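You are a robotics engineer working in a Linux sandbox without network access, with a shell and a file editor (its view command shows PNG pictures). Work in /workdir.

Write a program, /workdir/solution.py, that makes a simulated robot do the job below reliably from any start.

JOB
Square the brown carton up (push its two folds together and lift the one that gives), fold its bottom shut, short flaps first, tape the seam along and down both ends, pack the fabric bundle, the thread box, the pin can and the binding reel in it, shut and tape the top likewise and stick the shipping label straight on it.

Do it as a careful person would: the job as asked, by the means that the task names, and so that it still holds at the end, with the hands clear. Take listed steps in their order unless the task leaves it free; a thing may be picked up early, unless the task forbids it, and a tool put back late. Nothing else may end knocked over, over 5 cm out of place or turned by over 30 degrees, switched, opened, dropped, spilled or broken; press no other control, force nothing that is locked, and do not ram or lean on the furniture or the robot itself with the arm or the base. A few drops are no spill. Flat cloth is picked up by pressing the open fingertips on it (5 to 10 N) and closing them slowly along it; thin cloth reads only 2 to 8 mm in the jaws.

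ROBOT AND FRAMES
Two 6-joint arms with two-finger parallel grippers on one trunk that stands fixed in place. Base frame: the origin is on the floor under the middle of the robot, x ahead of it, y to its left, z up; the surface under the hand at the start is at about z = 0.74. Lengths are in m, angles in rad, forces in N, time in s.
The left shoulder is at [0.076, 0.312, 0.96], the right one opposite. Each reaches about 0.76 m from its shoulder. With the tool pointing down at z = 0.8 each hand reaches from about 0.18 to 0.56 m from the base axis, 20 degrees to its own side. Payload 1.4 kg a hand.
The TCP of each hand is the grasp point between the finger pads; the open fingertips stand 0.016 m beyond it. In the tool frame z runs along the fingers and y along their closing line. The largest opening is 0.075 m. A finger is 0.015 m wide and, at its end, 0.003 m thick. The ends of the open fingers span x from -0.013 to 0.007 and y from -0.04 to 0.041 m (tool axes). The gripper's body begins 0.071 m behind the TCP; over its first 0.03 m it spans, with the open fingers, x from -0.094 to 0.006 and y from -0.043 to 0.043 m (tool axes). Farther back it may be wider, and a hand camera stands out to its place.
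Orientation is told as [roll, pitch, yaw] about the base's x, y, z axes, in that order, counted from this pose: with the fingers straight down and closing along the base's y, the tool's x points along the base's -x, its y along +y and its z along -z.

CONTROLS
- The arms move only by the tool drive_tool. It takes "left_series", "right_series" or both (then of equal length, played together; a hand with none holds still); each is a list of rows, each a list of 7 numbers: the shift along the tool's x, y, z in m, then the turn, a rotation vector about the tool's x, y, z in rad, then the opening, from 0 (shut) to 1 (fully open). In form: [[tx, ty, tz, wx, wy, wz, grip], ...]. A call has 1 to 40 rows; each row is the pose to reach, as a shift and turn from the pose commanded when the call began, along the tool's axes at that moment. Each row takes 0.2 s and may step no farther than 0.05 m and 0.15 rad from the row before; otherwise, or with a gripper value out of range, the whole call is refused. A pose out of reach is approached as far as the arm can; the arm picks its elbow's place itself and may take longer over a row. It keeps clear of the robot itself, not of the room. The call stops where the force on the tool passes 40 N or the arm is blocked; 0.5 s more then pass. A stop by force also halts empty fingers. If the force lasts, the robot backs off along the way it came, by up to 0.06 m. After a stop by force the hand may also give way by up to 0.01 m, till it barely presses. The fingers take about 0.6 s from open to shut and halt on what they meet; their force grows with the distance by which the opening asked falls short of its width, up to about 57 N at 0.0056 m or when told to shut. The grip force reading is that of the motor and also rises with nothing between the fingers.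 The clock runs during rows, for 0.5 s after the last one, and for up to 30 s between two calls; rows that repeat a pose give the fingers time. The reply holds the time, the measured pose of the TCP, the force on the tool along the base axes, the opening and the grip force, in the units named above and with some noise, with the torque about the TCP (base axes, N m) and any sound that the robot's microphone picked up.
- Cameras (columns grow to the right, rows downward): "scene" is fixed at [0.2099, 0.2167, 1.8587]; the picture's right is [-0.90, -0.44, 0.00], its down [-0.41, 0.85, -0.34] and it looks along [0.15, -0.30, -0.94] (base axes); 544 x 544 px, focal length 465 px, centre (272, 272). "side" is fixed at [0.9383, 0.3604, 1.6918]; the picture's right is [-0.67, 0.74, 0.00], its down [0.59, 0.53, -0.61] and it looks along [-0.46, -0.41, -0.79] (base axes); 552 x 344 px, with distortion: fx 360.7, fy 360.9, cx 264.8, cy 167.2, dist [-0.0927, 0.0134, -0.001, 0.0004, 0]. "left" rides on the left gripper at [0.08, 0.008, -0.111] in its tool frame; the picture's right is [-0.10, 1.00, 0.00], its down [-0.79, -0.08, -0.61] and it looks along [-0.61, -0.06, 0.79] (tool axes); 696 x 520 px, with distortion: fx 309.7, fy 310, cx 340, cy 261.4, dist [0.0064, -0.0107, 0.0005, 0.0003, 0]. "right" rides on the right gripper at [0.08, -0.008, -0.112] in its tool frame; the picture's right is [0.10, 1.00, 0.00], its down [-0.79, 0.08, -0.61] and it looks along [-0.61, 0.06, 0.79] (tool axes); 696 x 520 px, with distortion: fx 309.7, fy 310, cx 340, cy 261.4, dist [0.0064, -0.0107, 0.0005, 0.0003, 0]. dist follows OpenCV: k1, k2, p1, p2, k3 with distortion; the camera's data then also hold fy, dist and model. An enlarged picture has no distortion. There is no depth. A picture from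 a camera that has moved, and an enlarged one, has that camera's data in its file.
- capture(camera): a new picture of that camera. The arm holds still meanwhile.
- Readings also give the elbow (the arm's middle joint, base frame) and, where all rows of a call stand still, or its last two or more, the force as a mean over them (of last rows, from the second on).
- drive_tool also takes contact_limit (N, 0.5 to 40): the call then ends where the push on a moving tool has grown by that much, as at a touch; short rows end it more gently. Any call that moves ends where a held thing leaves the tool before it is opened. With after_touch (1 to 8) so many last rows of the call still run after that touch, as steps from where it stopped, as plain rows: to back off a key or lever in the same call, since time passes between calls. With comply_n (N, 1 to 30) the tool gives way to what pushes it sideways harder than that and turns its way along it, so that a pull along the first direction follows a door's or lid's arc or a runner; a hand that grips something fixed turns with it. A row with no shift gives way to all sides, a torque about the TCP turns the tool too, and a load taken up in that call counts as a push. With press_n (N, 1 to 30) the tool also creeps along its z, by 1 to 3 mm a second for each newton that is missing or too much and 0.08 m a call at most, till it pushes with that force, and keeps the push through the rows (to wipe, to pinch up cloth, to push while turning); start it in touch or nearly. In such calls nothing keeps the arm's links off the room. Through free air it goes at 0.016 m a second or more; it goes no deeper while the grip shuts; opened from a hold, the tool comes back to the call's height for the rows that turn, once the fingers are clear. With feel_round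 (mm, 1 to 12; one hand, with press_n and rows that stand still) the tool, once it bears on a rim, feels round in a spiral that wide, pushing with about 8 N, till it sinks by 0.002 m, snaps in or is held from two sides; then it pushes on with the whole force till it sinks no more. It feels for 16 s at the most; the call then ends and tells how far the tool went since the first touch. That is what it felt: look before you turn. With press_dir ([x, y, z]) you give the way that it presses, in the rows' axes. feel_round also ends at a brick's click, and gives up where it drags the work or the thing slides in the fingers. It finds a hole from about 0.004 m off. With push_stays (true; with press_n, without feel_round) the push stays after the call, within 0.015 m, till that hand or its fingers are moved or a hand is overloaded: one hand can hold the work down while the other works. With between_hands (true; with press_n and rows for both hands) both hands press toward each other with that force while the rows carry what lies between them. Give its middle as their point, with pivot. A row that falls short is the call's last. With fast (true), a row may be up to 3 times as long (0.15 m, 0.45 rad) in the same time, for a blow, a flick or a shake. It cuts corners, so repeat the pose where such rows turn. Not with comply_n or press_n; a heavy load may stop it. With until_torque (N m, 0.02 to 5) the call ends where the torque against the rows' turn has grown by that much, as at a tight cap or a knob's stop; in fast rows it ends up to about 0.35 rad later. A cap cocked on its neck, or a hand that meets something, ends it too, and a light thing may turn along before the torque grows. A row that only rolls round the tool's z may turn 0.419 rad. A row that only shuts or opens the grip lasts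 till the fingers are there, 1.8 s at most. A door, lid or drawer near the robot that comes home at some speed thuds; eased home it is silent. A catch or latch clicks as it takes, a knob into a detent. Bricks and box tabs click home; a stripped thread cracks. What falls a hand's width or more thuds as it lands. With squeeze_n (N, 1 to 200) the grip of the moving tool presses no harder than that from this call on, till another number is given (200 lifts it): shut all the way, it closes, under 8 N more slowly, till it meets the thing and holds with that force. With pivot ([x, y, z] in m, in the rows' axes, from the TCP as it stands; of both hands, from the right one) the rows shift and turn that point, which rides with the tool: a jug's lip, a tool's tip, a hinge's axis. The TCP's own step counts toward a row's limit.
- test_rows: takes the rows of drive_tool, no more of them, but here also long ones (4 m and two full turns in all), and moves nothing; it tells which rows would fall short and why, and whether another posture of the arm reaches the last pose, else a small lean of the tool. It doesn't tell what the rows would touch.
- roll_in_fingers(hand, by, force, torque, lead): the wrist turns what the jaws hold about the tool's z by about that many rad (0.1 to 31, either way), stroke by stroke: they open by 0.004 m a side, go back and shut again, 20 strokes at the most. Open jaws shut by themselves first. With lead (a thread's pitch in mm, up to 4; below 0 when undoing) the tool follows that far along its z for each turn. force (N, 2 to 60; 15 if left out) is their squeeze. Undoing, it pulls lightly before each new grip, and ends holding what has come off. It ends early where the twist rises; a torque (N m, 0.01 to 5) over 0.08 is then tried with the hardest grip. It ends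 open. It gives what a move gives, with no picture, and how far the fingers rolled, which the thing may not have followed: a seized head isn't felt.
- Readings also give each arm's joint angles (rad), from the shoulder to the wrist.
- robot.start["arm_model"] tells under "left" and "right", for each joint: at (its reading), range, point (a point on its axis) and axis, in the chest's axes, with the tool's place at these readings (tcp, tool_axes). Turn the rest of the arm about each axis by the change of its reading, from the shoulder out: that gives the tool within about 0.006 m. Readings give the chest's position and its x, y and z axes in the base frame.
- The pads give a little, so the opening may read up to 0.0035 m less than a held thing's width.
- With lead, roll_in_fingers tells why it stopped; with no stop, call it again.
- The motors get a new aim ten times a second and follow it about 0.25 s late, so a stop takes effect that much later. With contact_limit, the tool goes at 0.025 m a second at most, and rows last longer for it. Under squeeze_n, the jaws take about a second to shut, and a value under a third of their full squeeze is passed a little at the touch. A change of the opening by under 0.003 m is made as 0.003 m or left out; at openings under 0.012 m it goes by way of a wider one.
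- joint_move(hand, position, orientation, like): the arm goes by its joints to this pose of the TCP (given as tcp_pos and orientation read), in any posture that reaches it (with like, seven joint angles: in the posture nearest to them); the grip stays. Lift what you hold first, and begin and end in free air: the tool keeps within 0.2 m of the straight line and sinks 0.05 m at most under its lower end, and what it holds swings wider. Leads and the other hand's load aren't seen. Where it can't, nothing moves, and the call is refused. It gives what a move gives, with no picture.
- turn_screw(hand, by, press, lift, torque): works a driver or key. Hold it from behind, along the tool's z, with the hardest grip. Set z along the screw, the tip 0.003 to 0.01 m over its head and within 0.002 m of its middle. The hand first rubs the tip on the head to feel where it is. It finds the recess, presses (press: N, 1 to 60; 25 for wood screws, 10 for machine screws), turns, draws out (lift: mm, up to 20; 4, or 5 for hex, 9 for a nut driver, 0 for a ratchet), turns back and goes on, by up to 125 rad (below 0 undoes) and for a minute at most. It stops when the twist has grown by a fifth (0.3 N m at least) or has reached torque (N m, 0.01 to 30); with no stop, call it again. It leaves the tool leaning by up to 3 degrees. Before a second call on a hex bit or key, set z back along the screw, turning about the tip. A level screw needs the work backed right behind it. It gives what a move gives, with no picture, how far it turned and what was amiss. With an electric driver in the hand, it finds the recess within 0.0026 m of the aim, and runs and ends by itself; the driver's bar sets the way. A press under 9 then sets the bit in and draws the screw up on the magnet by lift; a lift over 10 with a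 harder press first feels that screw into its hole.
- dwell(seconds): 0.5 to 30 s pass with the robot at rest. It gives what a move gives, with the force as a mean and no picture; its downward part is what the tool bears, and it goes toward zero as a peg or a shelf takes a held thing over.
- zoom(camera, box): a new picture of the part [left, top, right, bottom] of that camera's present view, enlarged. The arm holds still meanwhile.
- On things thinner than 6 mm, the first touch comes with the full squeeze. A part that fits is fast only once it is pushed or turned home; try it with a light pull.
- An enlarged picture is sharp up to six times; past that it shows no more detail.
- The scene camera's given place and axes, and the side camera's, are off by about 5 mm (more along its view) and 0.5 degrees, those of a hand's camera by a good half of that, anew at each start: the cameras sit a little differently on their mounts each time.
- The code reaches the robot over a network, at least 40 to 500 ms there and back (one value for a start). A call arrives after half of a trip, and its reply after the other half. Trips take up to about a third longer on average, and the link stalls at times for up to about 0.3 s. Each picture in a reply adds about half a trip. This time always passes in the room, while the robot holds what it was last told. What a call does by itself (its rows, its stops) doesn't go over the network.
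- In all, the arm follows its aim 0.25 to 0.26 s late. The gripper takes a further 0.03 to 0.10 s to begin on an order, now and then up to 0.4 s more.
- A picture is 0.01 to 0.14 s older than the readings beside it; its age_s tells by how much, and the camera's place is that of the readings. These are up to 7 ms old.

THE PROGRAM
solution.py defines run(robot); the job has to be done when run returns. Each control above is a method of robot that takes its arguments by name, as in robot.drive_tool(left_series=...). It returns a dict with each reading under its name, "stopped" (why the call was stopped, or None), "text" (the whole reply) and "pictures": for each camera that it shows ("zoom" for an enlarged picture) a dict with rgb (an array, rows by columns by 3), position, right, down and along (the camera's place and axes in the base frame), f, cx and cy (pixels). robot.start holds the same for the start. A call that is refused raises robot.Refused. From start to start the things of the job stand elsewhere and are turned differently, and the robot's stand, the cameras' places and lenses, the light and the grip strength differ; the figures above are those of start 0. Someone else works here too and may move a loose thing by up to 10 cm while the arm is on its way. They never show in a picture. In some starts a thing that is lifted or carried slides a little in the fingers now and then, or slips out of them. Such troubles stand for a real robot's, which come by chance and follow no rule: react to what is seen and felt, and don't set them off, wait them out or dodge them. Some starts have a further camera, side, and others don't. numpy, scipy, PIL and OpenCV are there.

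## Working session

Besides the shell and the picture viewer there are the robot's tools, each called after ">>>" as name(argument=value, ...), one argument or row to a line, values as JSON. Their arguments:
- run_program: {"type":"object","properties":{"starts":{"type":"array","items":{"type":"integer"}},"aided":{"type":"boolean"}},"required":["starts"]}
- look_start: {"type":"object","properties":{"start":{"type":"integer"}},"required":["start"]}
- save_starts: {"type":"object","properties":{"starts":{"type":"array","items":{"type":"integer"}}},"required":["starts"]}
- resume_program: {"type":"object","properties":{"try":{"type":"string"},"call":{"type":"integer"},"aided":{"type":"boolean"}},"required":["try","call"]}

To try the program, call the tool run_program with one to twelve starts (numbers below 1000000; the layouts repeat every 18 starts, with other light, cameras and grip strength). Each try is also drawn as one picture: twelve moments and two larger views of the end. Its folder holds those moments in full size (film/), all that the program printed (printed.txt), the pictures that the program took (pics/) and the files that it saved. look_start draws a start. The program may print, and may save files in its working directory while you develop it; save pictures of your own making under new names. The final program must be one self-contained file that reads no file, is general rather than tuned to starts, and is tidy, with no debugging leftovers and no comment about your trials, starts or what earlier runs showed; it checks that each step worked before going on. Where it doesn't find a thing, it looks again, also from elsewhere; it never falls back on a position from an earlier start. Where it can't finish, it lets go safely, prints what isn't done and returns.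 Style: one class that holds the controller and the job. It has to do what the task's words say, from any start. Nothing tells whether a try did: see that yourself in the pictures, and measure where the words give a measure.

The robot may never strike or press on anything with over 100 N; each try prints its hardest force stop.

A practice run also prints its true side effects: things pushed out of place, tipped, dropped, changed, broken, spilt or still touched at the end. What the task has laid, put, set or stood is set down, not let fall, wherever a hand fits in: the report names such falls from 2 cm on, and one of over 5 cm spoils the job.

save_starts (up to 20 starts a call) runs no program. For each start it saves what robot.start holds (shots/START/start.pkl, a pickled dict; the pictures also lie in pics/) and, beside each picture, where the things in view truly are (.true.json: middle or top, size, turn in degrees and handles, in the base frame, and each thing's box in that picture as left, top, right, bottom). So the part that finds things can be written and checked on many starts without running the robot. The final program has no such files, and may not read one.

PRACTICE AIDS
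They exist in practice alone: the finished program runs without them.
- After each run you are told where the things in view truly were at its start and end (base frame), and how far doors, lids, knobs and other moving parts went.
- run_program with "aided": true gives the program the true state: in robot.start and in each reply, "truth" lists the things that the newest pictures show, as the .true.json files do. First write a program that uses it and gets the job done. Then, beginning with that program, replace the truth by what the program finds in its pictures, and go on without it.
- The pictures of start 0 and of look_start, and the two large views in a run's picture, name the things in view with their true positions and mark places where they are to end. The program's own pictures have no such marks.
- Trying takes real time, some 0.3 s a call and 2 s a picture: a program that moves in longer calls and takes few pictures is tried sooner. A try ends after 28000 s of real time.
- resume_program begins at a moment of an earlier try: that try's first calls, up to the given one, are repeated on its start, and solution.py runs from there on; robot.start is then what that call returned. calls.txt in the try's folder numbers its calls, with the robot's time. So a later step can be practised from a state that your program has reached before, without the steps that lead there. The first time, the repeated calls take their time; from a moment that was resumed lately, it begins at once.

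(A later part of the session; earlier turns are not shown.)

View /workdir/v/all0.png

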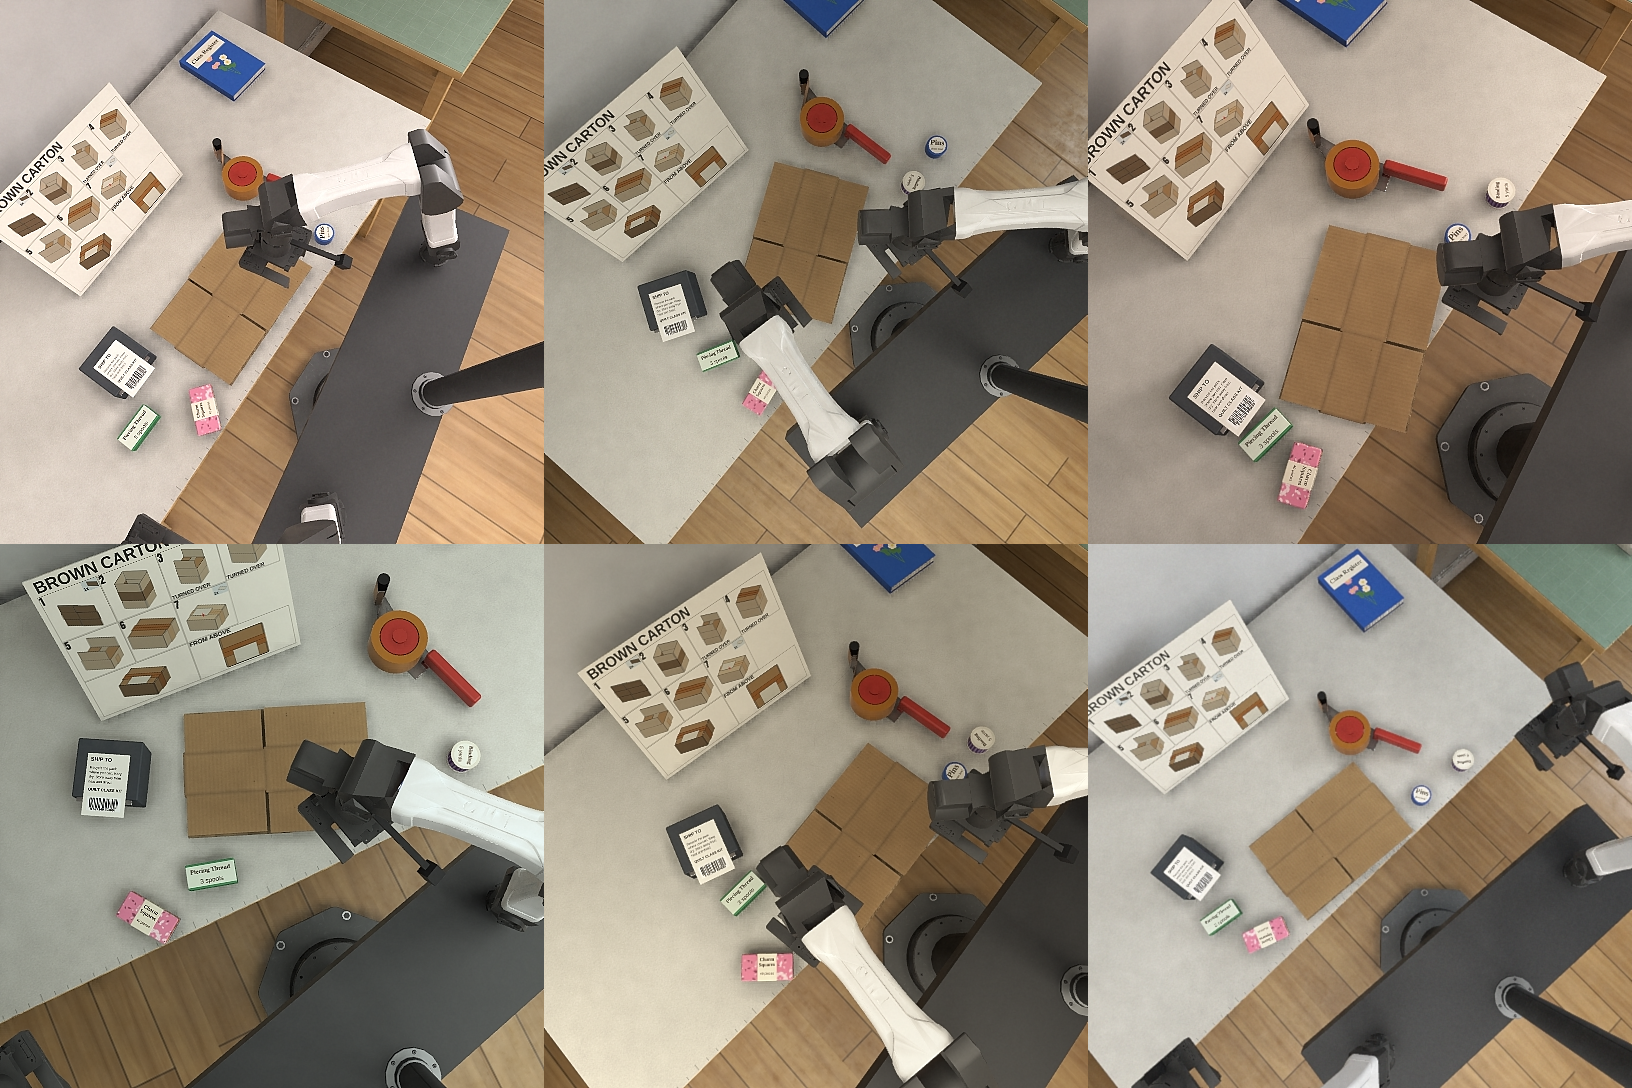

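View /workdir/v/all1.png

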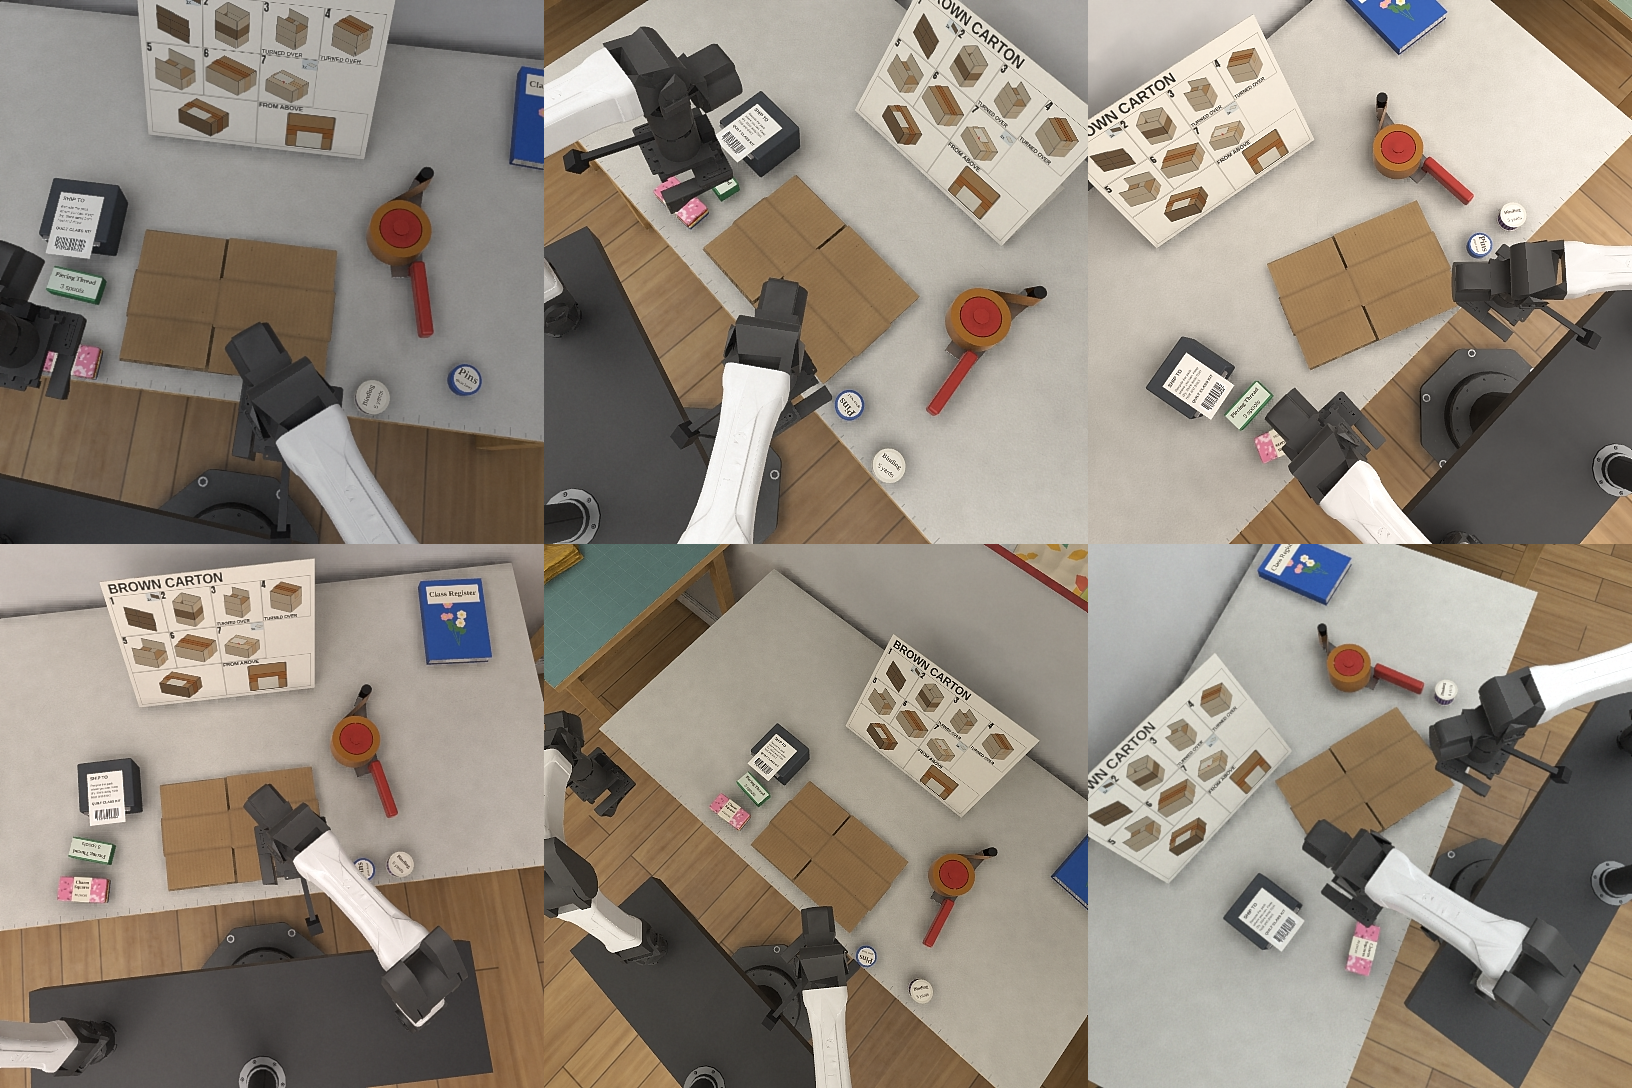

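View /workdir/v/all2.png

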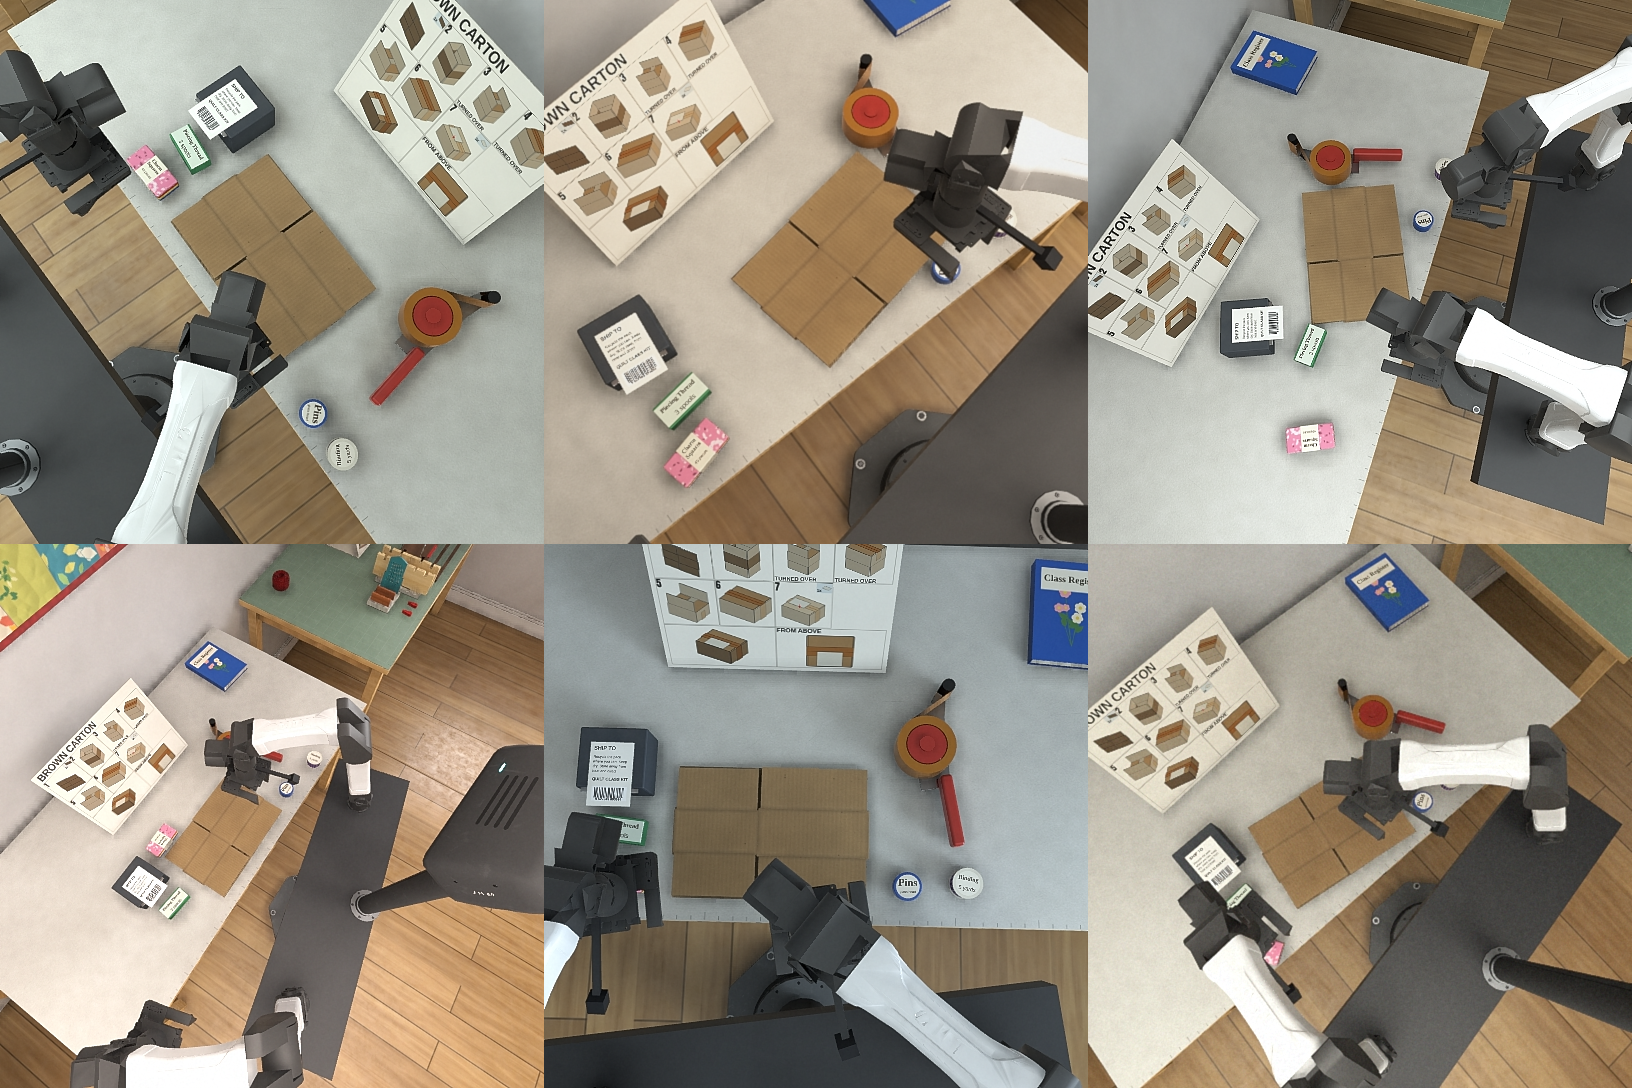

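```bash
cd /workdir; cat > solution.py <<'EOF'
import numpy as np
from PIL import Image
def run(robot):
    def z(cam, box, name):
        r = robot.zoom(camera=cam, box=box)
        p = r['pictures']['zoom']
        print(name, p['rgb'].shape, {k:v for k,v in p.items() if k!='rgb'})
    z('scene',[90,0,330,180],'board')
    z('scene',[100,0,220,100],'board')
    z('scene',[200,0,330,100],'board')
    z('scene',[100,80,220,180],'board')
    z('scene',[200,80,330,180],'board')
    z('scene',[300,130,490,320],'gun')
    z('side',[100,100,260,220],'gun')
    z('scene',[10,160,160,310],'feeder')
    r=robot.capture(camera='side')
    print(r['text'])
    print(r.keys())
    print(robot.start['truth'])
EOF
```

```text
(no output)
```

>>> run_program(
  starts=[9],
  aided=true,
)

```text
start 9: the program ran to its end; ended at 2 s after 9 calls; force stops 0; side effects: none; picture: runs/002_start9/film.png
truly, at the start (base frame, m): brown carton middle [0.456, 0.074, 0.742], turned -90.0 degrees; fabric bundle middle [0.356, 0.354, 0.756], turned -99.0 degrees; brown carton inside top [0.418, 0.074, 0.821], turned -90.0 degrees; thread box middle [0.44, 0.332, 0.755], turned 73.0 degrees; pin can middle [0.331, -0.262, 0.753], turned -1.0 degrees; binding reel middle [0.333, -0.344, 0.757], turned -143.0 degrees; shipping label middle [0.543, 0.277, 0.815], turned -90.0 degrees; brown carton back bottom flap middle [0.374, -0.082, 0.751], turned to 0.0 degrees (shut 90.0, open 0.0); brown carton back wall middle [0.457, -0.082, 0.751], turned to 178.0 degrees (shut 90.0, open 0.0); brown carton front bottom flap middle [0.373, 0.074, 0.742], turned to 0.0 degrees (shut 90.0, open 0.0); brown carton left bottom flap middle [0.376, 0.097, 0.748], turned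 to 0.0 degrees (shut 90.0, open 0.0); brown carton back top flap middle [0.541, -0.081, 0.751], turned to 0.0 degrees (shut 90.0, open 0.0); brown carton left wall middle [0.456, 0.098, 0.748], turned to 2.0 degrees (shut 90.0, open 0.0); brown carton front top flap middle [0.539, 0.075, 0.742], turned to 0.0 degrees (shut 90.0, open 0.0); brown carton left top flap middle [0.535, 0.098, 0.748], turned to 0.0 degrees (shut 90.0, open 0.0); red tape gun middle [0.588, -0.299, 0.769], turned 10.0 degrees
truly, at the end (base frame, m): brown carton middle [0.456, 0.074, 0.742], turned -90.0 degrees; fabric bundle middle [0.356, 0.354, 0.756], turned -99.0 degrees; brown carton inside top [0.418, 0.074, 0.821], turned -90.0 degrees; thread box middle [0.44, 0.332, 0.755], turned 73.0 degrees; pin can middle [0.331, -0.262, 0.753], turned -1.0 degrees; binding reel middle [0.333, -0.344, 0.757], turned -143.0 degrees; shipping label middle [0.543, 0.277, 0.815], turned -90.0 degrees; brown carton back bottom flap middle [0.374, -0.082, 0.751], turned to 0.0 degrees (shut 90.0, open 0.0); brown carton back wall middle [0.457, -0.082, 0.751], turned to 178.0 degrees (shut 90.0, open 0.0); brown carton front bottom flap middle [0.373, 0.074, 0.742], turned to 0.0 degrees (shut 90.0, open 0.0); brown carton left bottom flap middle [0.376, 0.097, 0.748], turned to 0.0 degrees (shut 90.0, open 0.0); brown carton back top flap middle [0.541, -0.081, 0.751], turned to 0.0 degrees (shut 90.0, open 0.0); brown carton left wall middle [0.456, 0.098, 0.748], turned to 2.0 degrees (shut 90.0, open 0.0); brown carton front top flap middle [0.539, 0.075, 0.742], turned to 0.0 degrees (shut 90.0, open 0.0); brown carton left top flap middle [0.535, 0.098, 0.748], turned to 0.0 degrees (shut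 90.0, open 0.0); red tape gun middle [0.588, -0.299, 0.769], turned 10.0 degrees
truly, parts that move: brown carton back bottom flap turns from 90 (shut) to 0 (open) degrees: 0 at the start, 0 to 0 on the way, 0 at the end; brown carton back wall turns from 90 (shut) to 0 (open) degrees: 178 at the start, 178 to 178 on the way, 178 at the end; brown carton front bottom flap turns from 90 (shut) to 0 (open) degrees: 0 at the start, 0 to 0 on the way, 0 at the end; brown carton left bottom flap turns from 90 (shut) to 0 (open) degrees: 0 at the start, 0 to 0 on the way, 0 at the end; brown carton back top flap turns from 90 (shut) to 0 (open) degrees: 0 at the start, 0 to 0 on the way, 0 at the end; brown carton left wall turns from 90 (shut) to 0 (open) degrees: 2 at the start, 2 to 2 on the way, 2 at the end; brown carton front top flap turns from 90 (shut) to 0 (open) degrees: 0 at the start, 0 to 0 on the way, 0 at the end; brown carton left top flap turns from 90 (shut) to 0 (open) degrees: 0 at the start, 0 to 0 on the way, 0 at the end
, 'yaw': -90.0}, {'name': 'thread box', 'centre': [0.44, 0.332, 0.755], 'size': [0.09, 0.046, 0.03], 'yaw': 73.0, 'tilt': 0, 'foot_top_z': [0.74, 0.77]}, {'name': 'pin can', 'centre': [0.331, -0.262, 0.753], 'size': [0.052, 0.052, 0.026], 'yaw': -1.0, 'tilt': 0, 'foot_top_z': [0.74, 0.766]}, {'name': 'binding reel', 'centre': [0.333, -0.344, 0.757], 'size': [0.055, 0.054, 0.034], 'yaw': -143.0, 'tilt': 0, 'foot_top_z': [0.74, 0.774]}, {'name': 'shipping label', 'centre': [0.543, 0.277, 0.815], 'size': [0.076, 0.114, 0.0], 'yaw': -90.0, 'tilt': 0, 'foot_top_z': [0.814, 0.816]}, {'name': 'brown carton back bottom flap', 'centre': [0.374, -0.082, 0.751], 'handles': [[0.343, -0.115, 0.751]], 'moves': 'turns', 'axis': [0.01, -1.0, 0.0],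 'pivot': [0.414, -0.082, 0.751], 'now': 0.0, 'shut_open': [90.0, 0.0]}, {'name': 'brown carton back wall', 'centre': [0.457, -0.082, 0.751], 'moves': 'turns', 'axis': [-1.0, -0.01, 0.0], 'pivot': [0.458, -0.183, 0.749], 'now': 178.0, 'shut_open': [90.0, 0.0]}, {'name': 'brown carton front bottom flap', 'centre': [0.373, 0.074, 0.742], 'handles': [[0.341, 0.106, 0.742]], 'moves': 'turns', 'axis': [-0.01, 1.0, 0.0], 'pivot': [0.412, 0.074, 0.742], 'now': 0.0, 'shut_open': [90.0, 0.0]}, {'name': 'brown carton left bottom flap', 'centre': [0.376, 0.097, 0.748], 'handles': [[0.345, 0.072, 0.749]], 'moves': 'turns', 'axis': [0.01, -1.0, 0.03], 'pivot': [0.416, 0.098, 0.748], 'now': 0.0, 'shut_open': [90.0, 0.0]}, {'name': 'brown carton back top flap', 'centre': [0.541, -0.081, 0.751], 'handles': [[0.572, -0.081, 0.751]], 'moves': 'turns', 'axis': [-0.01, 1.0, 0.0], 'pivot': [0.501, -0.081, 0.751], 'now': 0.0, 'shut_open': [90.0, 0.0]}, {'name': 'brown carton left wall', 'centre': [0.456, 0.098, 0.748], 'moves': 'turns', 'axis': [-1.0, -0.01, 0.0], 'pivot': [0.456, 0.02, 0.749], 'now': 2.0, 'shut_open': [90.0, 0.0]}, {'name': 'brown carton front top flap', 'centre': [0.539, 0.075, 0.742], 'handles': [[0.571, 0.075, 0.742]], 'moves': 'turns', 'axis': [0.01, -1.0, 0.0], 'pivot': [0.5, 0.075, 0.742], 'now': 0.0, 'shut_open': [90.0, 0.0]}, {'name': 'brown carton left top flap', 'centre': [0.535, 0.098, 0.748], 'handles': [[0.567, 0.099, 0.748]], 'moves': 'turns', 'axis': [-0.01, 1.0, -0.03], 'pivot': [0.496, 0.098, 0.748], 'now': 0.0, 'shut_open': [90.0, 0.0]}, {'name': 'red tape gun', 'centre': [0.588, -0.299, 0.769], 'size': [0.307, 0.125, 0.058], 'yaw': 10.0, 'tilt': 0, 'foot_top_z': [0.74, 0.798], 'handles': [[0.499, -0.333, 0.769]]}]
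```

```bash
cd /workdir; ls -R runs/002_start9; head -c 2500 runs/002_start9/printed.txt; cat runs/002_start9/calls.txt
```

```text
runs/002_start9:
calls.txt
film
film.png
pics
printed.txt
solution.py

runs/002_start9/film:
00_0s.png
01_0s.png
02_0s.png
03_0s.png
04_0s.png
05_0s.png
06_2s.png
07_2s.png
08_2s.png
09_2s.png
10_2s.png
11_2s.png

runs/002_start9/pics:
000_left.json
000_left.png
000_right.json
000_right.png
000_scene.json
000_scene.png
000_side.json
000_side.png
001_zoom.json
001_zoom.png
002_zoom.json
002_zoom.png
003_zoom.json
003_zoom.png
004_zoom.json
004_zoom.png
005_zoom.json
005_zoom.png
006_zoom.json
006_zoom.png
007_zoom.json
007_zoom.png
008_zoom.json
008_zoom.png
009_side.json
009_side.png
board (544, 544, 3) {'position': array([ 0.2579, -0.056 ,  1.9033]), 'right': array([-0.1059, -0.9944,  0.    ]), 'down': array([-0.977 ,  0.1041, -0.1861]), 'along': array([ 0.1851, -0.0197, -0.9825]), 'f': 1168.2, 'cx': 412.5, 'cy': 616.5, 'age_s': 0.139}
board (544, 544, 3) {'position': array([ 0.2579, -0.056 ,  1.9033]), 'right': array([-0.1059, -0.9944,  0.    ]), 'down': array([-0.977 ,  0.1041, -0.1861]), 'along': array([ 0.1851, -0.0197, -0.9825]), 'f': 2336.5, 'cx': 779.7, 'cy': 1233.1, 'age_s': 0.126}
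board (544, 544, 3) {'position': array([ 0.2579, -0.056 ,  1.9033]), 'right': array([-0.1059, -0.9944,  0.    ]), 'down': array([-0.977 ,  0.1041, -0.1861]), 'along': array([ 0.1851, -0.0197, -0.9825]), 'f': 2156.7, 'cx': 301.3, 'cy': 1138.2, 'age_s': 0.135}
board (544, 544, 3) {'position': array([ 0.2579, -0.056 ,  1.9033]), 'right': array([-0.1059, -0.9944,  0.    ]), 'down': array([-0.977 ,  0.1041, -0.1861]), 'along': array([ 0.1851, -0.0197, -0.9825]), 'f': 2336.5, 'cx': 779.7, 'cy': 915.7, 'age_s': 0.111}
board (544, 544, 3) {'position': array([ 0.2579, -0.056 ,  1.9033]), 'right': array([-0.1059, -0.9944,  0.    ]), 'down': array([-0.977 ,  0.1041, -0.1861]), 'along': array([ 0.1851, -0.0197, -0.9825]), 'f': 2156.7, 'cx': 301.3, 'cy': 866.2, 'age_s': 0.131}
gun (544, 544, 3) {'position': array([ 0.2579, -0.056 ,  1.9033]), 'right': array([-0.1059, -0.9944,  0.    ]), 'down': array([-0.977 ,  0.1041, -0.1861]), 'along': array([ 0.1851, -0.0197, -0.9825]), 'f': 1475.7, 'cx': -80.2, 'cy': 406.6, 'age_s': 0.107}
gun (347, 552, 3) {'position': array([0.2761, 0.6744, 1.7307]), 'right': array([-0.9563, -0.2924,  0.    ]), 'down': array([-0.24  ,  0.7848, -0.5714]), 'along': array([ 0.1671, -0.5464, -0.8207]), 'f': 1260.8, 'cx': 521.0, 'cy': 193.8, 'age_s': 0.106}
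feeder (544, 544, 3) {'position': array([ 0.2579, -0.056 ,  1.9033]), 'right': array([-0.1059, -0.9944,  0.    ]), 'down': array([-0.977 ,  0.1041, -0.1861]), 'along': array([ 0.1851, -0.0197, -0.9825]), 'f': 1869.2, 'cx': 950.2, 'cy': 406.2, 'age_s': 0.126}
taken
dict_keys(['stopped', 'text', 'taken', 'truth', 'pictures'])
[{'name': 'brown carton', 'centre': [0.456, 0.074, 0.742], 'size': [0.203, 0.087, 0.004], 'yaw': -90.0, 'tilt': 0, 'foot_top_z': [0.74, 0.743]}, {'name': 'fabric bundle', 'centre': [0.356, 0.354, 0.756], 'size': [0.104, 0.053, 0.033], 'yaw': -99.0, 'tilt': 0, 'foot_top_z': [0.74, 0.773]}, {'name': 'brown carton inside', 'top': [0.418, 0.074, 0.821], 'size': [0.191, 0.1441 0.1 s zoom
2 0.3 s zoom
3 0.6 s zoom
4 0.8 s zoom
5 1.0 s zoom
6 1.2 s zoom
7 1.4 s zoom
8 1.6 s zoom
9 1.8 s capture
```

```bash
cd /workdir; cat > mont.py <<'EOF'
#!/usr/bin/env python3
"""mont.py out.png cols width files..."""
import sys
from PIL import Image, ImageDraw
out, cols, w = sys.argv[1], int(sys.argv[2]), int(sys.argv[3])
ims=[]
for f in sys.argv[4:]:
    im=Image.open(f).convert('RGB'); h=int(im.height*w/im.width); im=im.resize((w,h),Image.LANCZOS)
    d=ImageDraw.Draw(im); d.rectangle([0,0,110,12],fill=(0,0,0)); d.text((2,0),f.split('/')[-1][:-4],fill=(255,255,0)); ims.append(im)
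rows=[ims[i:i+cols] for i in range(0,len(ims),cols)]
H=sum(max(i.height for i in r) for r in rows)
W=Image.new('RGB',(w*cols,H)); y=0
for r in rows:
    for k,i in enumerate(r): W.paste(i,(k*w,y))
    y+=max(i.height for i in r)
W.save(out)
EOF
chmod +x mont.py; P=runs/002_start9/pics; ./mont.py v/a.png 2 544 $P/00[2-5]_zoom.png; ./mont.py v/b.png 3 544 $P/00[6-8]_zoom.png
```

```text
(no output)
```

View /workdir/v/a.png

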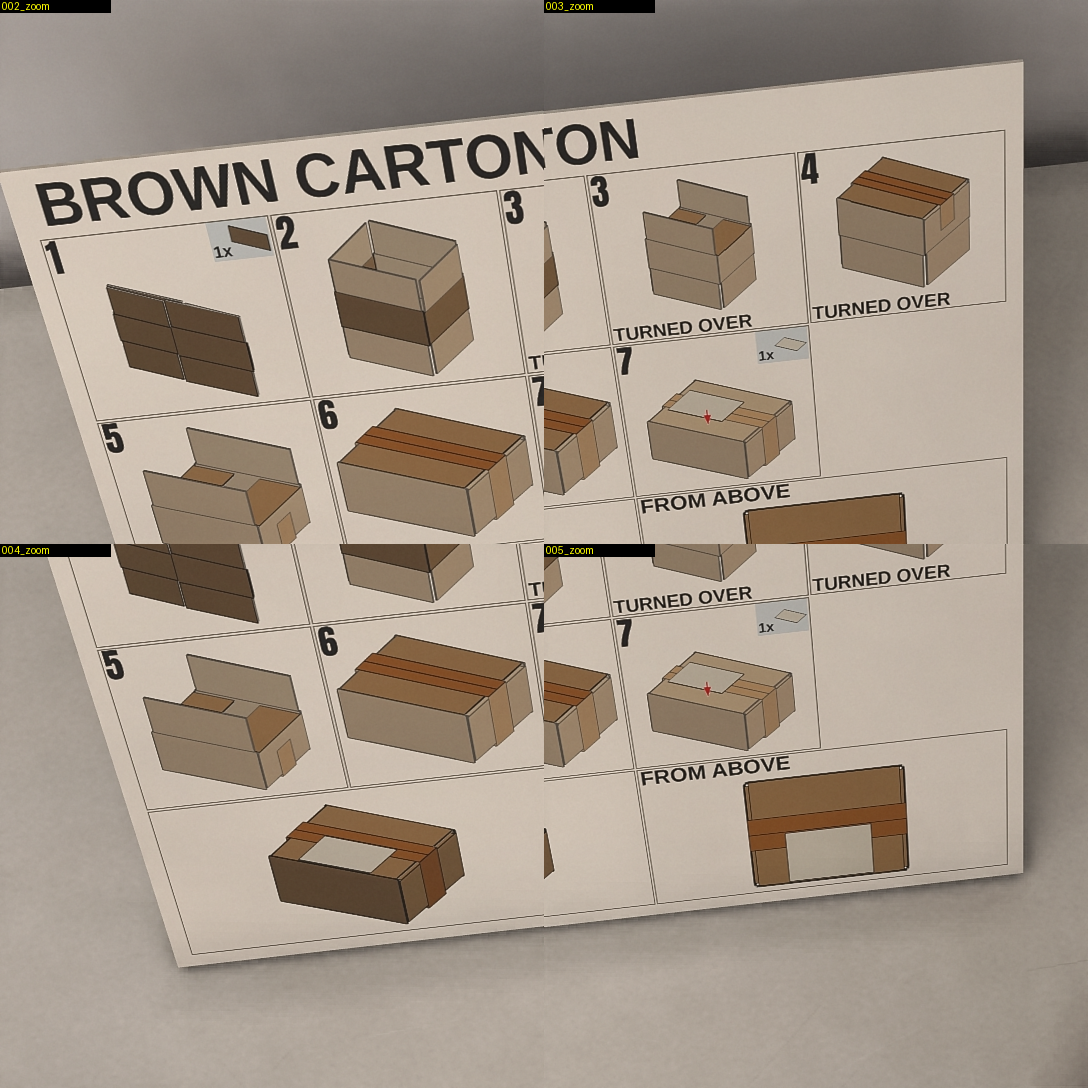

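View /workdir/v/b.png

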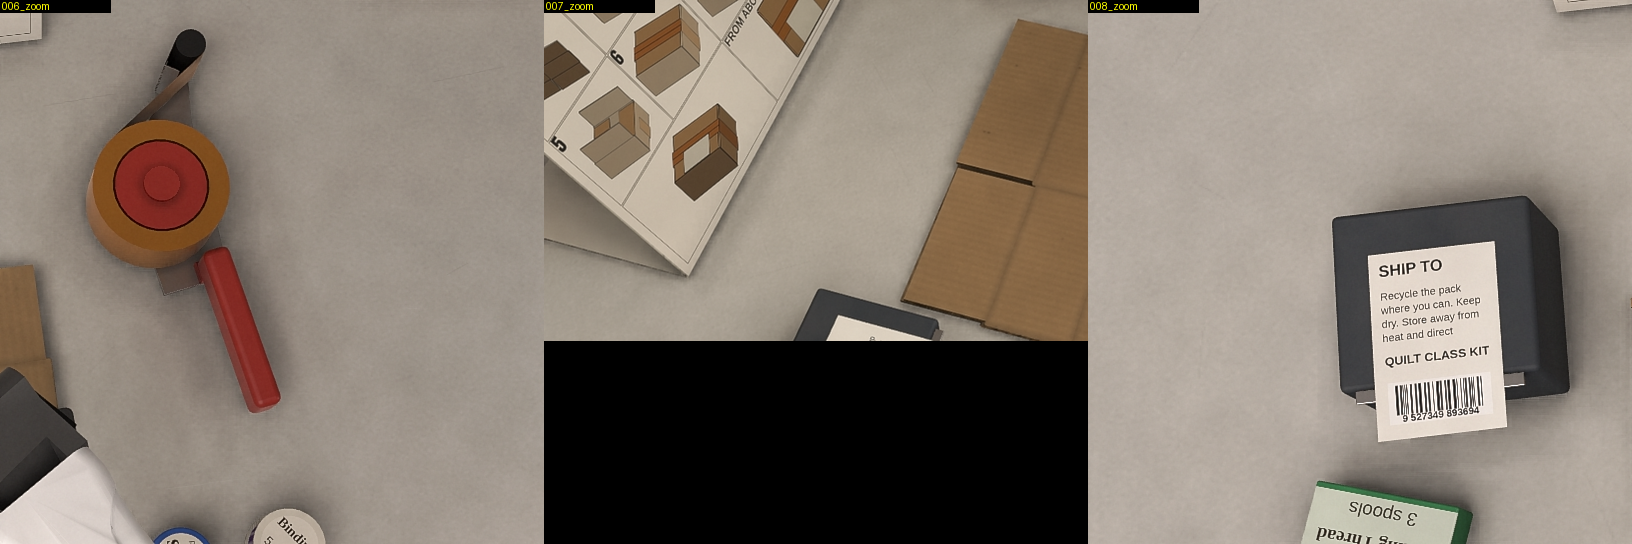

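```bash
cd /workdir
cat > kin.py <<'EOF'
import numpy as np, pickle
from scipy.spatial.transform import Rotation as Rot
d=pickle.load(open('shots/0/start.pkl','rb'))
class Arm:
    def __init__(s,m,chest=np.array([0,0,.96])):
        idx=[0,1,3,4,5,6]
        s.at=np.array(m['at'])[idx]; s.rng=np.array(m['range'])[idx]
        s.pt=np.array(m['point'])[idx]+chest; s.ax=np.array(m['axis'])[idx]; s.ax/=np.linalg.norm(s.ax,axis=1)[:,None]
        s.tcp=np.array(m['tcp'])+chest; s.R=np.array(m['tool_axes']).T
    def fk(s,q,full=False):
        R=np.eye(3);t=np.zeros(3);P=[];A=[]
        for i in range(6):
            p=R@s.pt[i]+t;a=R@s.ax[i];P.append(p);A.append(a)
            Ri=Rot.from_rotvec(a*(q[i]-s.at[i])).as_matrix()
            R=Ri@R;t=Ri@(t-p)+p
        if full: return R@s.tcp+t,R@s.R,np.array(P),np.array(A)
        return R@s.tcp+t,R@s.R
if __name__=='__main__':
    np.set_printoptions(precision=4,suppress=True)
    for st in (0,5):
      d=pickle.load(open(f'shots/{st}/start.pkl','rb'))
      for h in ('left','right'):
        a=Arm(d['arm_model'][h])
        p,R,P,A=a.fk(np.array([0,0,np.pi/2,0,np.pi/2,0]),True)
        print(h,p,R,P,A,sep='\n')
EOF
python3 kin.py
```

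```text
left
[0.5653 0.3    1.2399]
[[-0.0001  0.0001  1.    ]
 [ 0.0001  1.     -0.0001]
 [-1.      0.     -0.0001]]
[[0.06   0.3    0.9191]
 [0.08   0.3    0.96  ]
 [0.08   0.2999 1.224 ]
 [0.325  0.3    1.284 ]
 [0.399  0.3    1.3235]
 [0.4343 0.3    1.284 ]]
[[ 0.      0.     -1.    ]
 [ 0.      1.      0.    ]
 [ 0.      1.      0.    ]
 [ 0.      1.      0.    ]
 [ 0.0001 -0.0001  1.    ]
 [-1.      0.0001  0.0001]]
right
[ 0.5653 -0.3001  1.2399]
[[-0.0001  0.0001  1.    ]
 [ 0.0001  1.     -0.0002]
 [-1.      0.     -0.0001]]
[[ 0.06   -0.3     0.9191]
 [ 0.08   -0.2999  0.96  ]
 [ 0.08   -0.3     1.224 ]
 [ 0.325  -0.3     1.284 ]
 [ 0.399  -0.3     1.3234]
 [ 0.4343 -0.3     1.284 ]]
[[ 0.      0.      1.    ]
 [ 0.0001  1.      0.    ]
 [ 0.0001  1.      0.    ]
 [ 0.0001  1.     -0.    ]
 [-0.0001  0.     -1.    ]
 [ 1.     -0.0002 -0.0001]]
left
[0.5652 0.2999 1.24  ]
[[ 0.0002  0.      1.    ]
 [-0.0001  1.      0.    ]
 [-1.     -0.      0.0001]]
[[0.06   0.3    0.9191]
 [0.08   0.2999 0.96  ]
 [0.0799 0.3    1.224 ]
 [0.325  0.2999 1.284 ]
 [0.3989 0.3    1.3236]
 [0.4343 0.3    1.2841]]
[[ 0.      0.     -1.    ]
 [ 0.0001  1.      0.    ]
 [ 0.0001  1.      0.    ]
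 [ 0.0001  1.      0.    ]
 [-0.0001  0.      1.    ]
 [-1.     -0.     -0.0001]]
right
[ 0.5652 -0.3     1.2401]
[[ 0.      0.0001  1.0001]
 [-0.0001  1.     -0.    ]
 [-1.     -0.      0.0001]]
[[ 0.06   -0.3     0.9191]
 [ 0.08   -0.2999  0.96  ]
 [ 0.08   -0.3     1.224 ]
 [ 0.3249 -0.3     1.284 ]
 [ 0.399  -0.3     1.3236]
 [ 0.4342 -0.3     1.2841]]
[[ 0.      0.      1.    ]
 [ 0.      1.      0.    ]
 [ 0.      1.      0.    ]
 [ 0.      1.      0.    ]
 [ 0.0001 -0.     -1.    ]
 [ 1.     -0.      0.0001]]
```

```bash
cd /workdir; cat > lib0.py <<'EOF'
import numpy as np, pickle
from scipy.spatial.transform import Rotation as Rot
np.set_printoptions(precision=4, suppress=True, linewidth=170)
X, Y, Z = np.eye(3)
DOWN = np.diag([-1., 1., -1.])
SIDE = {'left': 1., 'right': -1.}
LIM = np.array([[-2.58, 3.0], [-1.535, 2.059], [0.035, 3.054], [-1.535, 1.535], [0.035, 3.106], [-2.059, 2.059]])
def unit(v):
    v = np.asarray(v, float); return v / np.linalg.norm(v)
def rot(axis, ang): return Rot.from_rotvec(unit(axis) * ang).as_matrix()
def rv(R): return Rot.from_matrix(R).as_rotvec()
def frame(z, x=None, y=None):
    z = unit(z)
    if x is not None:
        x = np.asarray(x, float); x = unit(x - z * (x @ z)); y = np.cross(z, x)
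    else:
        y = np.asarray(y, float); y = unit(y - z * (y @ z)); x = np.cross(y, z)
    return np.column_stack([x, y, z])
def rpy2R(o): return Rot.from_euler('xyz', o).as_matrix() @ DOWN
def R2rpy(R): return Rot.from_matrix(R @ DOWN.T).as_euler('xyz')
L1, L2, A2, L3, LT, OT = 0.264, np.hypot(.245, .06), np.arctan2(.06, .245), 0.074, 0.1663, 0.044
R0 = np.array([[0, 0, 1.], [0, 1, 0], [-1, 0, 0]])
def fk(hand, q, full=False):
    s = SIDE[hand]
    Rb = rot(Z, -s * q[0])
    sh = np.array([.06, .3 * s, .96]) + Rb @ [.02, 0, 0]
    el = sh + Rb @ rot(Y, q[1]) @ [0, 0, L1]
    a = q[1] + q[2] - np.pi / 2
    w4 = el + Rb @ rot(Y, a) @ [.245, 0, .06]
    R4 = Rb @ rot(Y, a + q[3])
    w = w4 + R4 @ [L3, 0, 0]
    R = R4 @ rot(Z, s * (q[4] - np.pi / 2)) @ rot(X, -s * q[5]) @ R0
    p = w + R @ [OT, 0, LT]
    return (p, R, [sh, el, w4, w]) if full else (p, R)
def ik(hand, p, R):
    """joint angles and the smallest margin (rad) to a limit; negative = out of reach"""
    s = SIDE[hand]
    w = p - R @ [OT, 0, LT]
    d = w - [.06, .3 * s, .96]
    yaw = np.arctan2(d[1], d[0])
    Rb = rot(Z, yaw)
    z = Rb.T @ R[:, 2]
    b = np.arcsin(np.clip(z[1], -1, 1))
    pitch = np.arctan2(-z[2], z[0])
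    if pitch < -2.0: pitch += 2 * np.pi
    M = (Rb @ rot(Y, pitch) @ rot(Z, b)).T @ R @ R0.T
    roll = np.arctan2(M[2, 1], M[1, 1])
    r = np.hypot(d[0], d[1]) - .02 - L3 * np.cos(pitch); h = d[2] + L3 * np.sin(pitch)
    D = np.hypot(r, h)
    c = (D * D - L1 * L1 - L2 * L2) / (2 * L1 * L2)
    e = np.arccos(np.clip(c, -1, 1))
    q2 = np.arctan2(r, h) - np.arctan2(L2 * np.sin(e), L1 + L2 * np.cos(e))
    q3 = e + A2
    q = np.array([-s * yaw, q2, q3, pitch - (q2 + q3 - np.pi / 2), s * b + np.pi / 2, -s * roll])
    m = min((q - LIM[:, 0]).min(), (LIM[:, 1] - q).min(), (L1 + L2 - D) * 10)
    return q, m
EOF
python3 -c "
from lib0 import *
for st in (0,3,7):
  d=pickle.load(open(f'shots/{st}/start.pkl','rb'))
  for h in SIDE:
    q=np.array(d[h+'_joint angles'])[[0,1,3,4,5,6]]
    p,R=fk(h,q); print(p-d[h+'_tcp_pos'],R2rpy(R)-d[h+'_orientation'], ik(h,p,R)[0]-q)
from kin import Arm
for h in SIDE:
  a=Arm(d['arm_model'][h])
  for i in range(3):
    q=np.random.uniform([-1,0,.5,-1,.5,-2],[1,1.5,2.5,1,2.5,2]); p,R=fk(h,q); p2,R2=a.fk(q); print(p-p2,rv(R@R2.T),ik(h,p,R)[0]-q)
"
```

```text
[ 0.0004 -0.0004 -0.0001] [-0.0005 -0.0022  0.0001] [ 0. -0.  0. -0.  0.  0.]
[-0.0003 -0.0004  0.0001] [-0.0011 -0.0003  0.    ] [ 0.  0.  0. -0.  0.  0.]
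[-0.0003 -0.     -0.0001] [-0.0002  0.0005  0.    ] [ 0. -0.  0. -0.  0.  0.]
[0.0001 0.0004 0.0001] [ 0.0021 -0.0018 -0.001 ] [ 0. -0.  0. -0.  0.  0.]
[-0.0002 -0.      0.    ] [ 0.0016 -0.0004  0.    ] [-0.  0. -0.  0.  0. -0.]
[-0.0004 -0.0002  0.0003] [-0.0006 -0.0006  0.    ] [ 0.  0.  0. -0.  0.  0.]
[-0.0001  0.     -0.    ] [ 0.      0.0001 -0.0001] [-0. -0.  0.  0.  0.  0.]
[-0.      0.0001 -0.0001] [-0.     -0.     -0.0002] [ 0. -0.  0. -0.  0.  0.]
[0.     0.     0.0001] [ 0.0001 -0.     -0.    ] [-0. -0.  0. -0. -0.  0.]
[ 0.0001 -0.      0.0001] [0.     0.0002 0.0001] [ 0. -0.  0.  0.  0.  0.]
[ 0.0001  0.0001 -0.    ] [-0.      0.0002  0.0001] [ 0.  0.  0. -0. -0. -0.]
[ 0.0001  0.0001 -0.0001] [-0.0001  0.0002  0.    ] [-0.  0.  0. -0.  0. -0.]
```

```bash
cd /workdir; cat > lib1.py <<'EOF'
class Ctl:
    def __init__(s, robot):
        s.r = robot; s.last = robot.start; s.n = 0; s.log = []
        s.cmd = {h: s.pose(h) for h in SIDE}
        s.grip = {h: min(1., s.last[h + '_opening'] / .0749) for h in SIDE}
    def pose(s, h): return np.array(s.last[h + '_tcp_pos']), rpy2R(s.last[h + '_orientation'])
    def q(s, h): return np.array(s.last[h + '_joint angles'])[[0, 1, 3, 4, 5, 6]]
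    def call(s, name, **k):
        r = getattr(s.r, name)(**k); s.n += 1
        if 'left_tcp_pos' in r or 'right_tcp_pos' in r: s.last = {**s.last, **r}
        if 'truth' in r: s.truth = {t['name']: t for t in r['truth']}
        s.log.append((name, {a: b for a, b in r.items() if a != 'pictures'}, dict(s.cmd)))
        return r
    def save(s): pickle.dump(s.log, open('log.pkl', 'wb'))
    def play(s, paths, **k):
        """paths: hand -> list of (p, R, grip)"""
        n = max(len(v) for v in paths.values())
        paths = {h: v + [v[-1]] * (n - len(v)) for h, v in paths.items()}
        for i in range(0, n, 40):
            a = {}
            for h, v in paths.items():
                p0, R0_ = s.cmd[h]
                a[h + '_series'] = [[*map(float, R0_.T @ (p - p0)), *map(float, rv(R0_.T @ R)), float(g)] for p, R, g in v[i:i + 40]]
            for h, v in paths.items():
                p, R, g = v[min(i + 39, n - 1)]; s.cmd[h] = (p, R); s.grip[h] = g
            r = s.call('drive_tool', **a, **k)
            if r['stopped']:
                print('   STOPPED', s.n, r['stopped'])
                for h in paths: s.cmd[h] = s.pose(h)
                break
        return r
    def line(s, h, wps, v=.03, w=.1):
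        p0, R0_ = s.cmd[h]; g0 = s.grip[h]; out = []
        for wp in wps:
            p, R, g = (list(wp) + [None, None])[:3]
            p = p0 if p is None else np.asarray(p, float); R = R0_ if R is None else R; g = g0 if g is None else g
            d = rv(R @ R0_.T); n = max(1, int(np.ceil(max(np.linalg.norm(p - p0) / v, np.linalg.norm(d) / w))))
            for i in range(1, n + 1):
                out.append((p0 + (p - p0) * i / n, Rot.from_rotvec(d * i / n).as_matrix() @ R0_, g0 + (g - g0) * i / n))
            p0, R0_, g0 = p, R, g
        m = min(ik(h, p, R)[1] for p, R, g in out)
        if m < 0: print('   WARN unreachable', h, round(m, 3))
        return out
    def jline(s, h, wps, v=.04, w=.12):
        q0 = ik(h, *s.cmd[h])[0]; g0 = s.grip[h]; out = []
        for wp in wps:
            p, R, g = (list(wp) + [None])[:3]; g = g0 if g is None else g
            q, m = ik(h, np.asarray(p, float), R)
            if m < 0: print('   WARN unreachable', h, round(m, 3), q)
            q = np.clip(q, LIM[:, 0], LIM[:, 1])
            T = [fk(h, q0 + (q - q0) * t) for t in np.linspace(0, 1, 21)]
            n = max(1, int(np.ceil(20 * max(max(np.linalg.norm(a[0] - b[0]) / v, np.linalg.norm(rv(a[1] @ b[1].T)) / w) for a, b in zip(T, T[1:])))))
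            out += [(*fk(h, q0 + (q - q0) * i / n), g0 + (g - g0) * i / n) for i in range(1, n + 1)]
            q0, g0 = q, g
        return out
    def go(s, h, *wps, v=.03, w=.1, **k): return s.play({h: s.line(h, wps, v, w)}, **k)
    def jgo(s, h, *wps, **k): return s.play({h: s.jline(h, wps)}, **k)
    def st(s, h, tag=''):
        p, R = s.pose(h); c = s.cmd[h]
        print(f"{s.n} {tag} {h[0]} p {p} err {(p - c[0]) * 1000} rerr {np.degrees(rv(R @ c[1].T)).round(1)} F {s.last[h + '_ft_force']} op {s.last[h + '_opening']} gf {s.last[h + '_grasp_force']}")
CAM_P = {'left': np.array([.08, .008, -.111]), 'right': np.array([.08, -.008, -.112])}
CAM_Z = {'left': unit([-.61, -.06, .79]), 'right': unit([-.61, .06, .79])}
def view(h, target, dist, R):
    """TCP place so that the hand camera looks at target from dist"""
    return np.asarray(target) - R @ (CAM_P[h] + CAM_Z[h] * dist)
EOF
cat > e1.py <<'EOF'
def run(robot):
    c = Ctl(robot)
    G = np.array([.588, -.299, .769])
    R = frame([0,0,-1], x=[-1,0,0])
    r = c.jgo('right', ([.45,-.30,.92], R, 1)); print(r['text']); print(r.keys(), r['pictures'].keys()); c.st('right')
    c.call('capture', camera='right')
    # look straight down at the gun
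    R = frame([-.3,0,-1], x=[-1,0,0])
    r = c.jgo('right', ([.47,-.30,.88], R, 1)); c.st('right')
    c.call('capture', camera='right')
    # from the left side
    R = frame([.5,0,-1], x=[0,1,0])
    r = c.jgo('right', ([.62,-.20,.90], R, 1),([.64,-.20,.83], R, 1)); c.st('right')
    c.call('capture', camera='right')
    R = frame([.7,-.3,-1], x=[0,1,0])
    r = c.jgo('right', ([.70,-.23,.80], R, 1)); c.st('right')
    c.call('capture', camera='right')
    R = frame([.6,0,-1], x=[0,-1,0])
    r = c.jgo('right', ([.62,-.30,.95], frame([.6,0,-1], x=[0,1,0]), 1), ([.62,-.40,.95], R, 1),([.65,-.39,.82], R, 1)); c.st('right')
    c.call('capture', camera='right')
    R = frame([.6,.0,-1], x=[0,-1,0])
    r = c.jgo('right', ([.55,-.41,.80], R, 1)); c.st('right')
    c.call('capture', camera='right')
    r = c.jgo('right', ([.50,-.45,.98], R, 1)); c.st('right')
    R = frame([0.3,0,-1], x=[-1,0,0])
    r = c.jgo('left', ([.42,.28,.95], R, 1),([.42,.28,.84], R, 1)); c.st('left')
    c.call('capture', camera='left')
    R = frame([0.0,0,-1], x=[0,1,0])
    r = c.jgo('left', ([.42,.28,.88], R, 1),([.41,.24,.80], R, 1)); c.st('left')
    c.call('capture', camera='left')
    c.call('zoom', camera='scene', box=[340,130,420,210])
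    c.call('zoom', camera='scene', box=[330,190,420,280])
    c.save()
EOF
cat lib0.py lib1.py e1.py > solution.py
```

```text
(no output)
```

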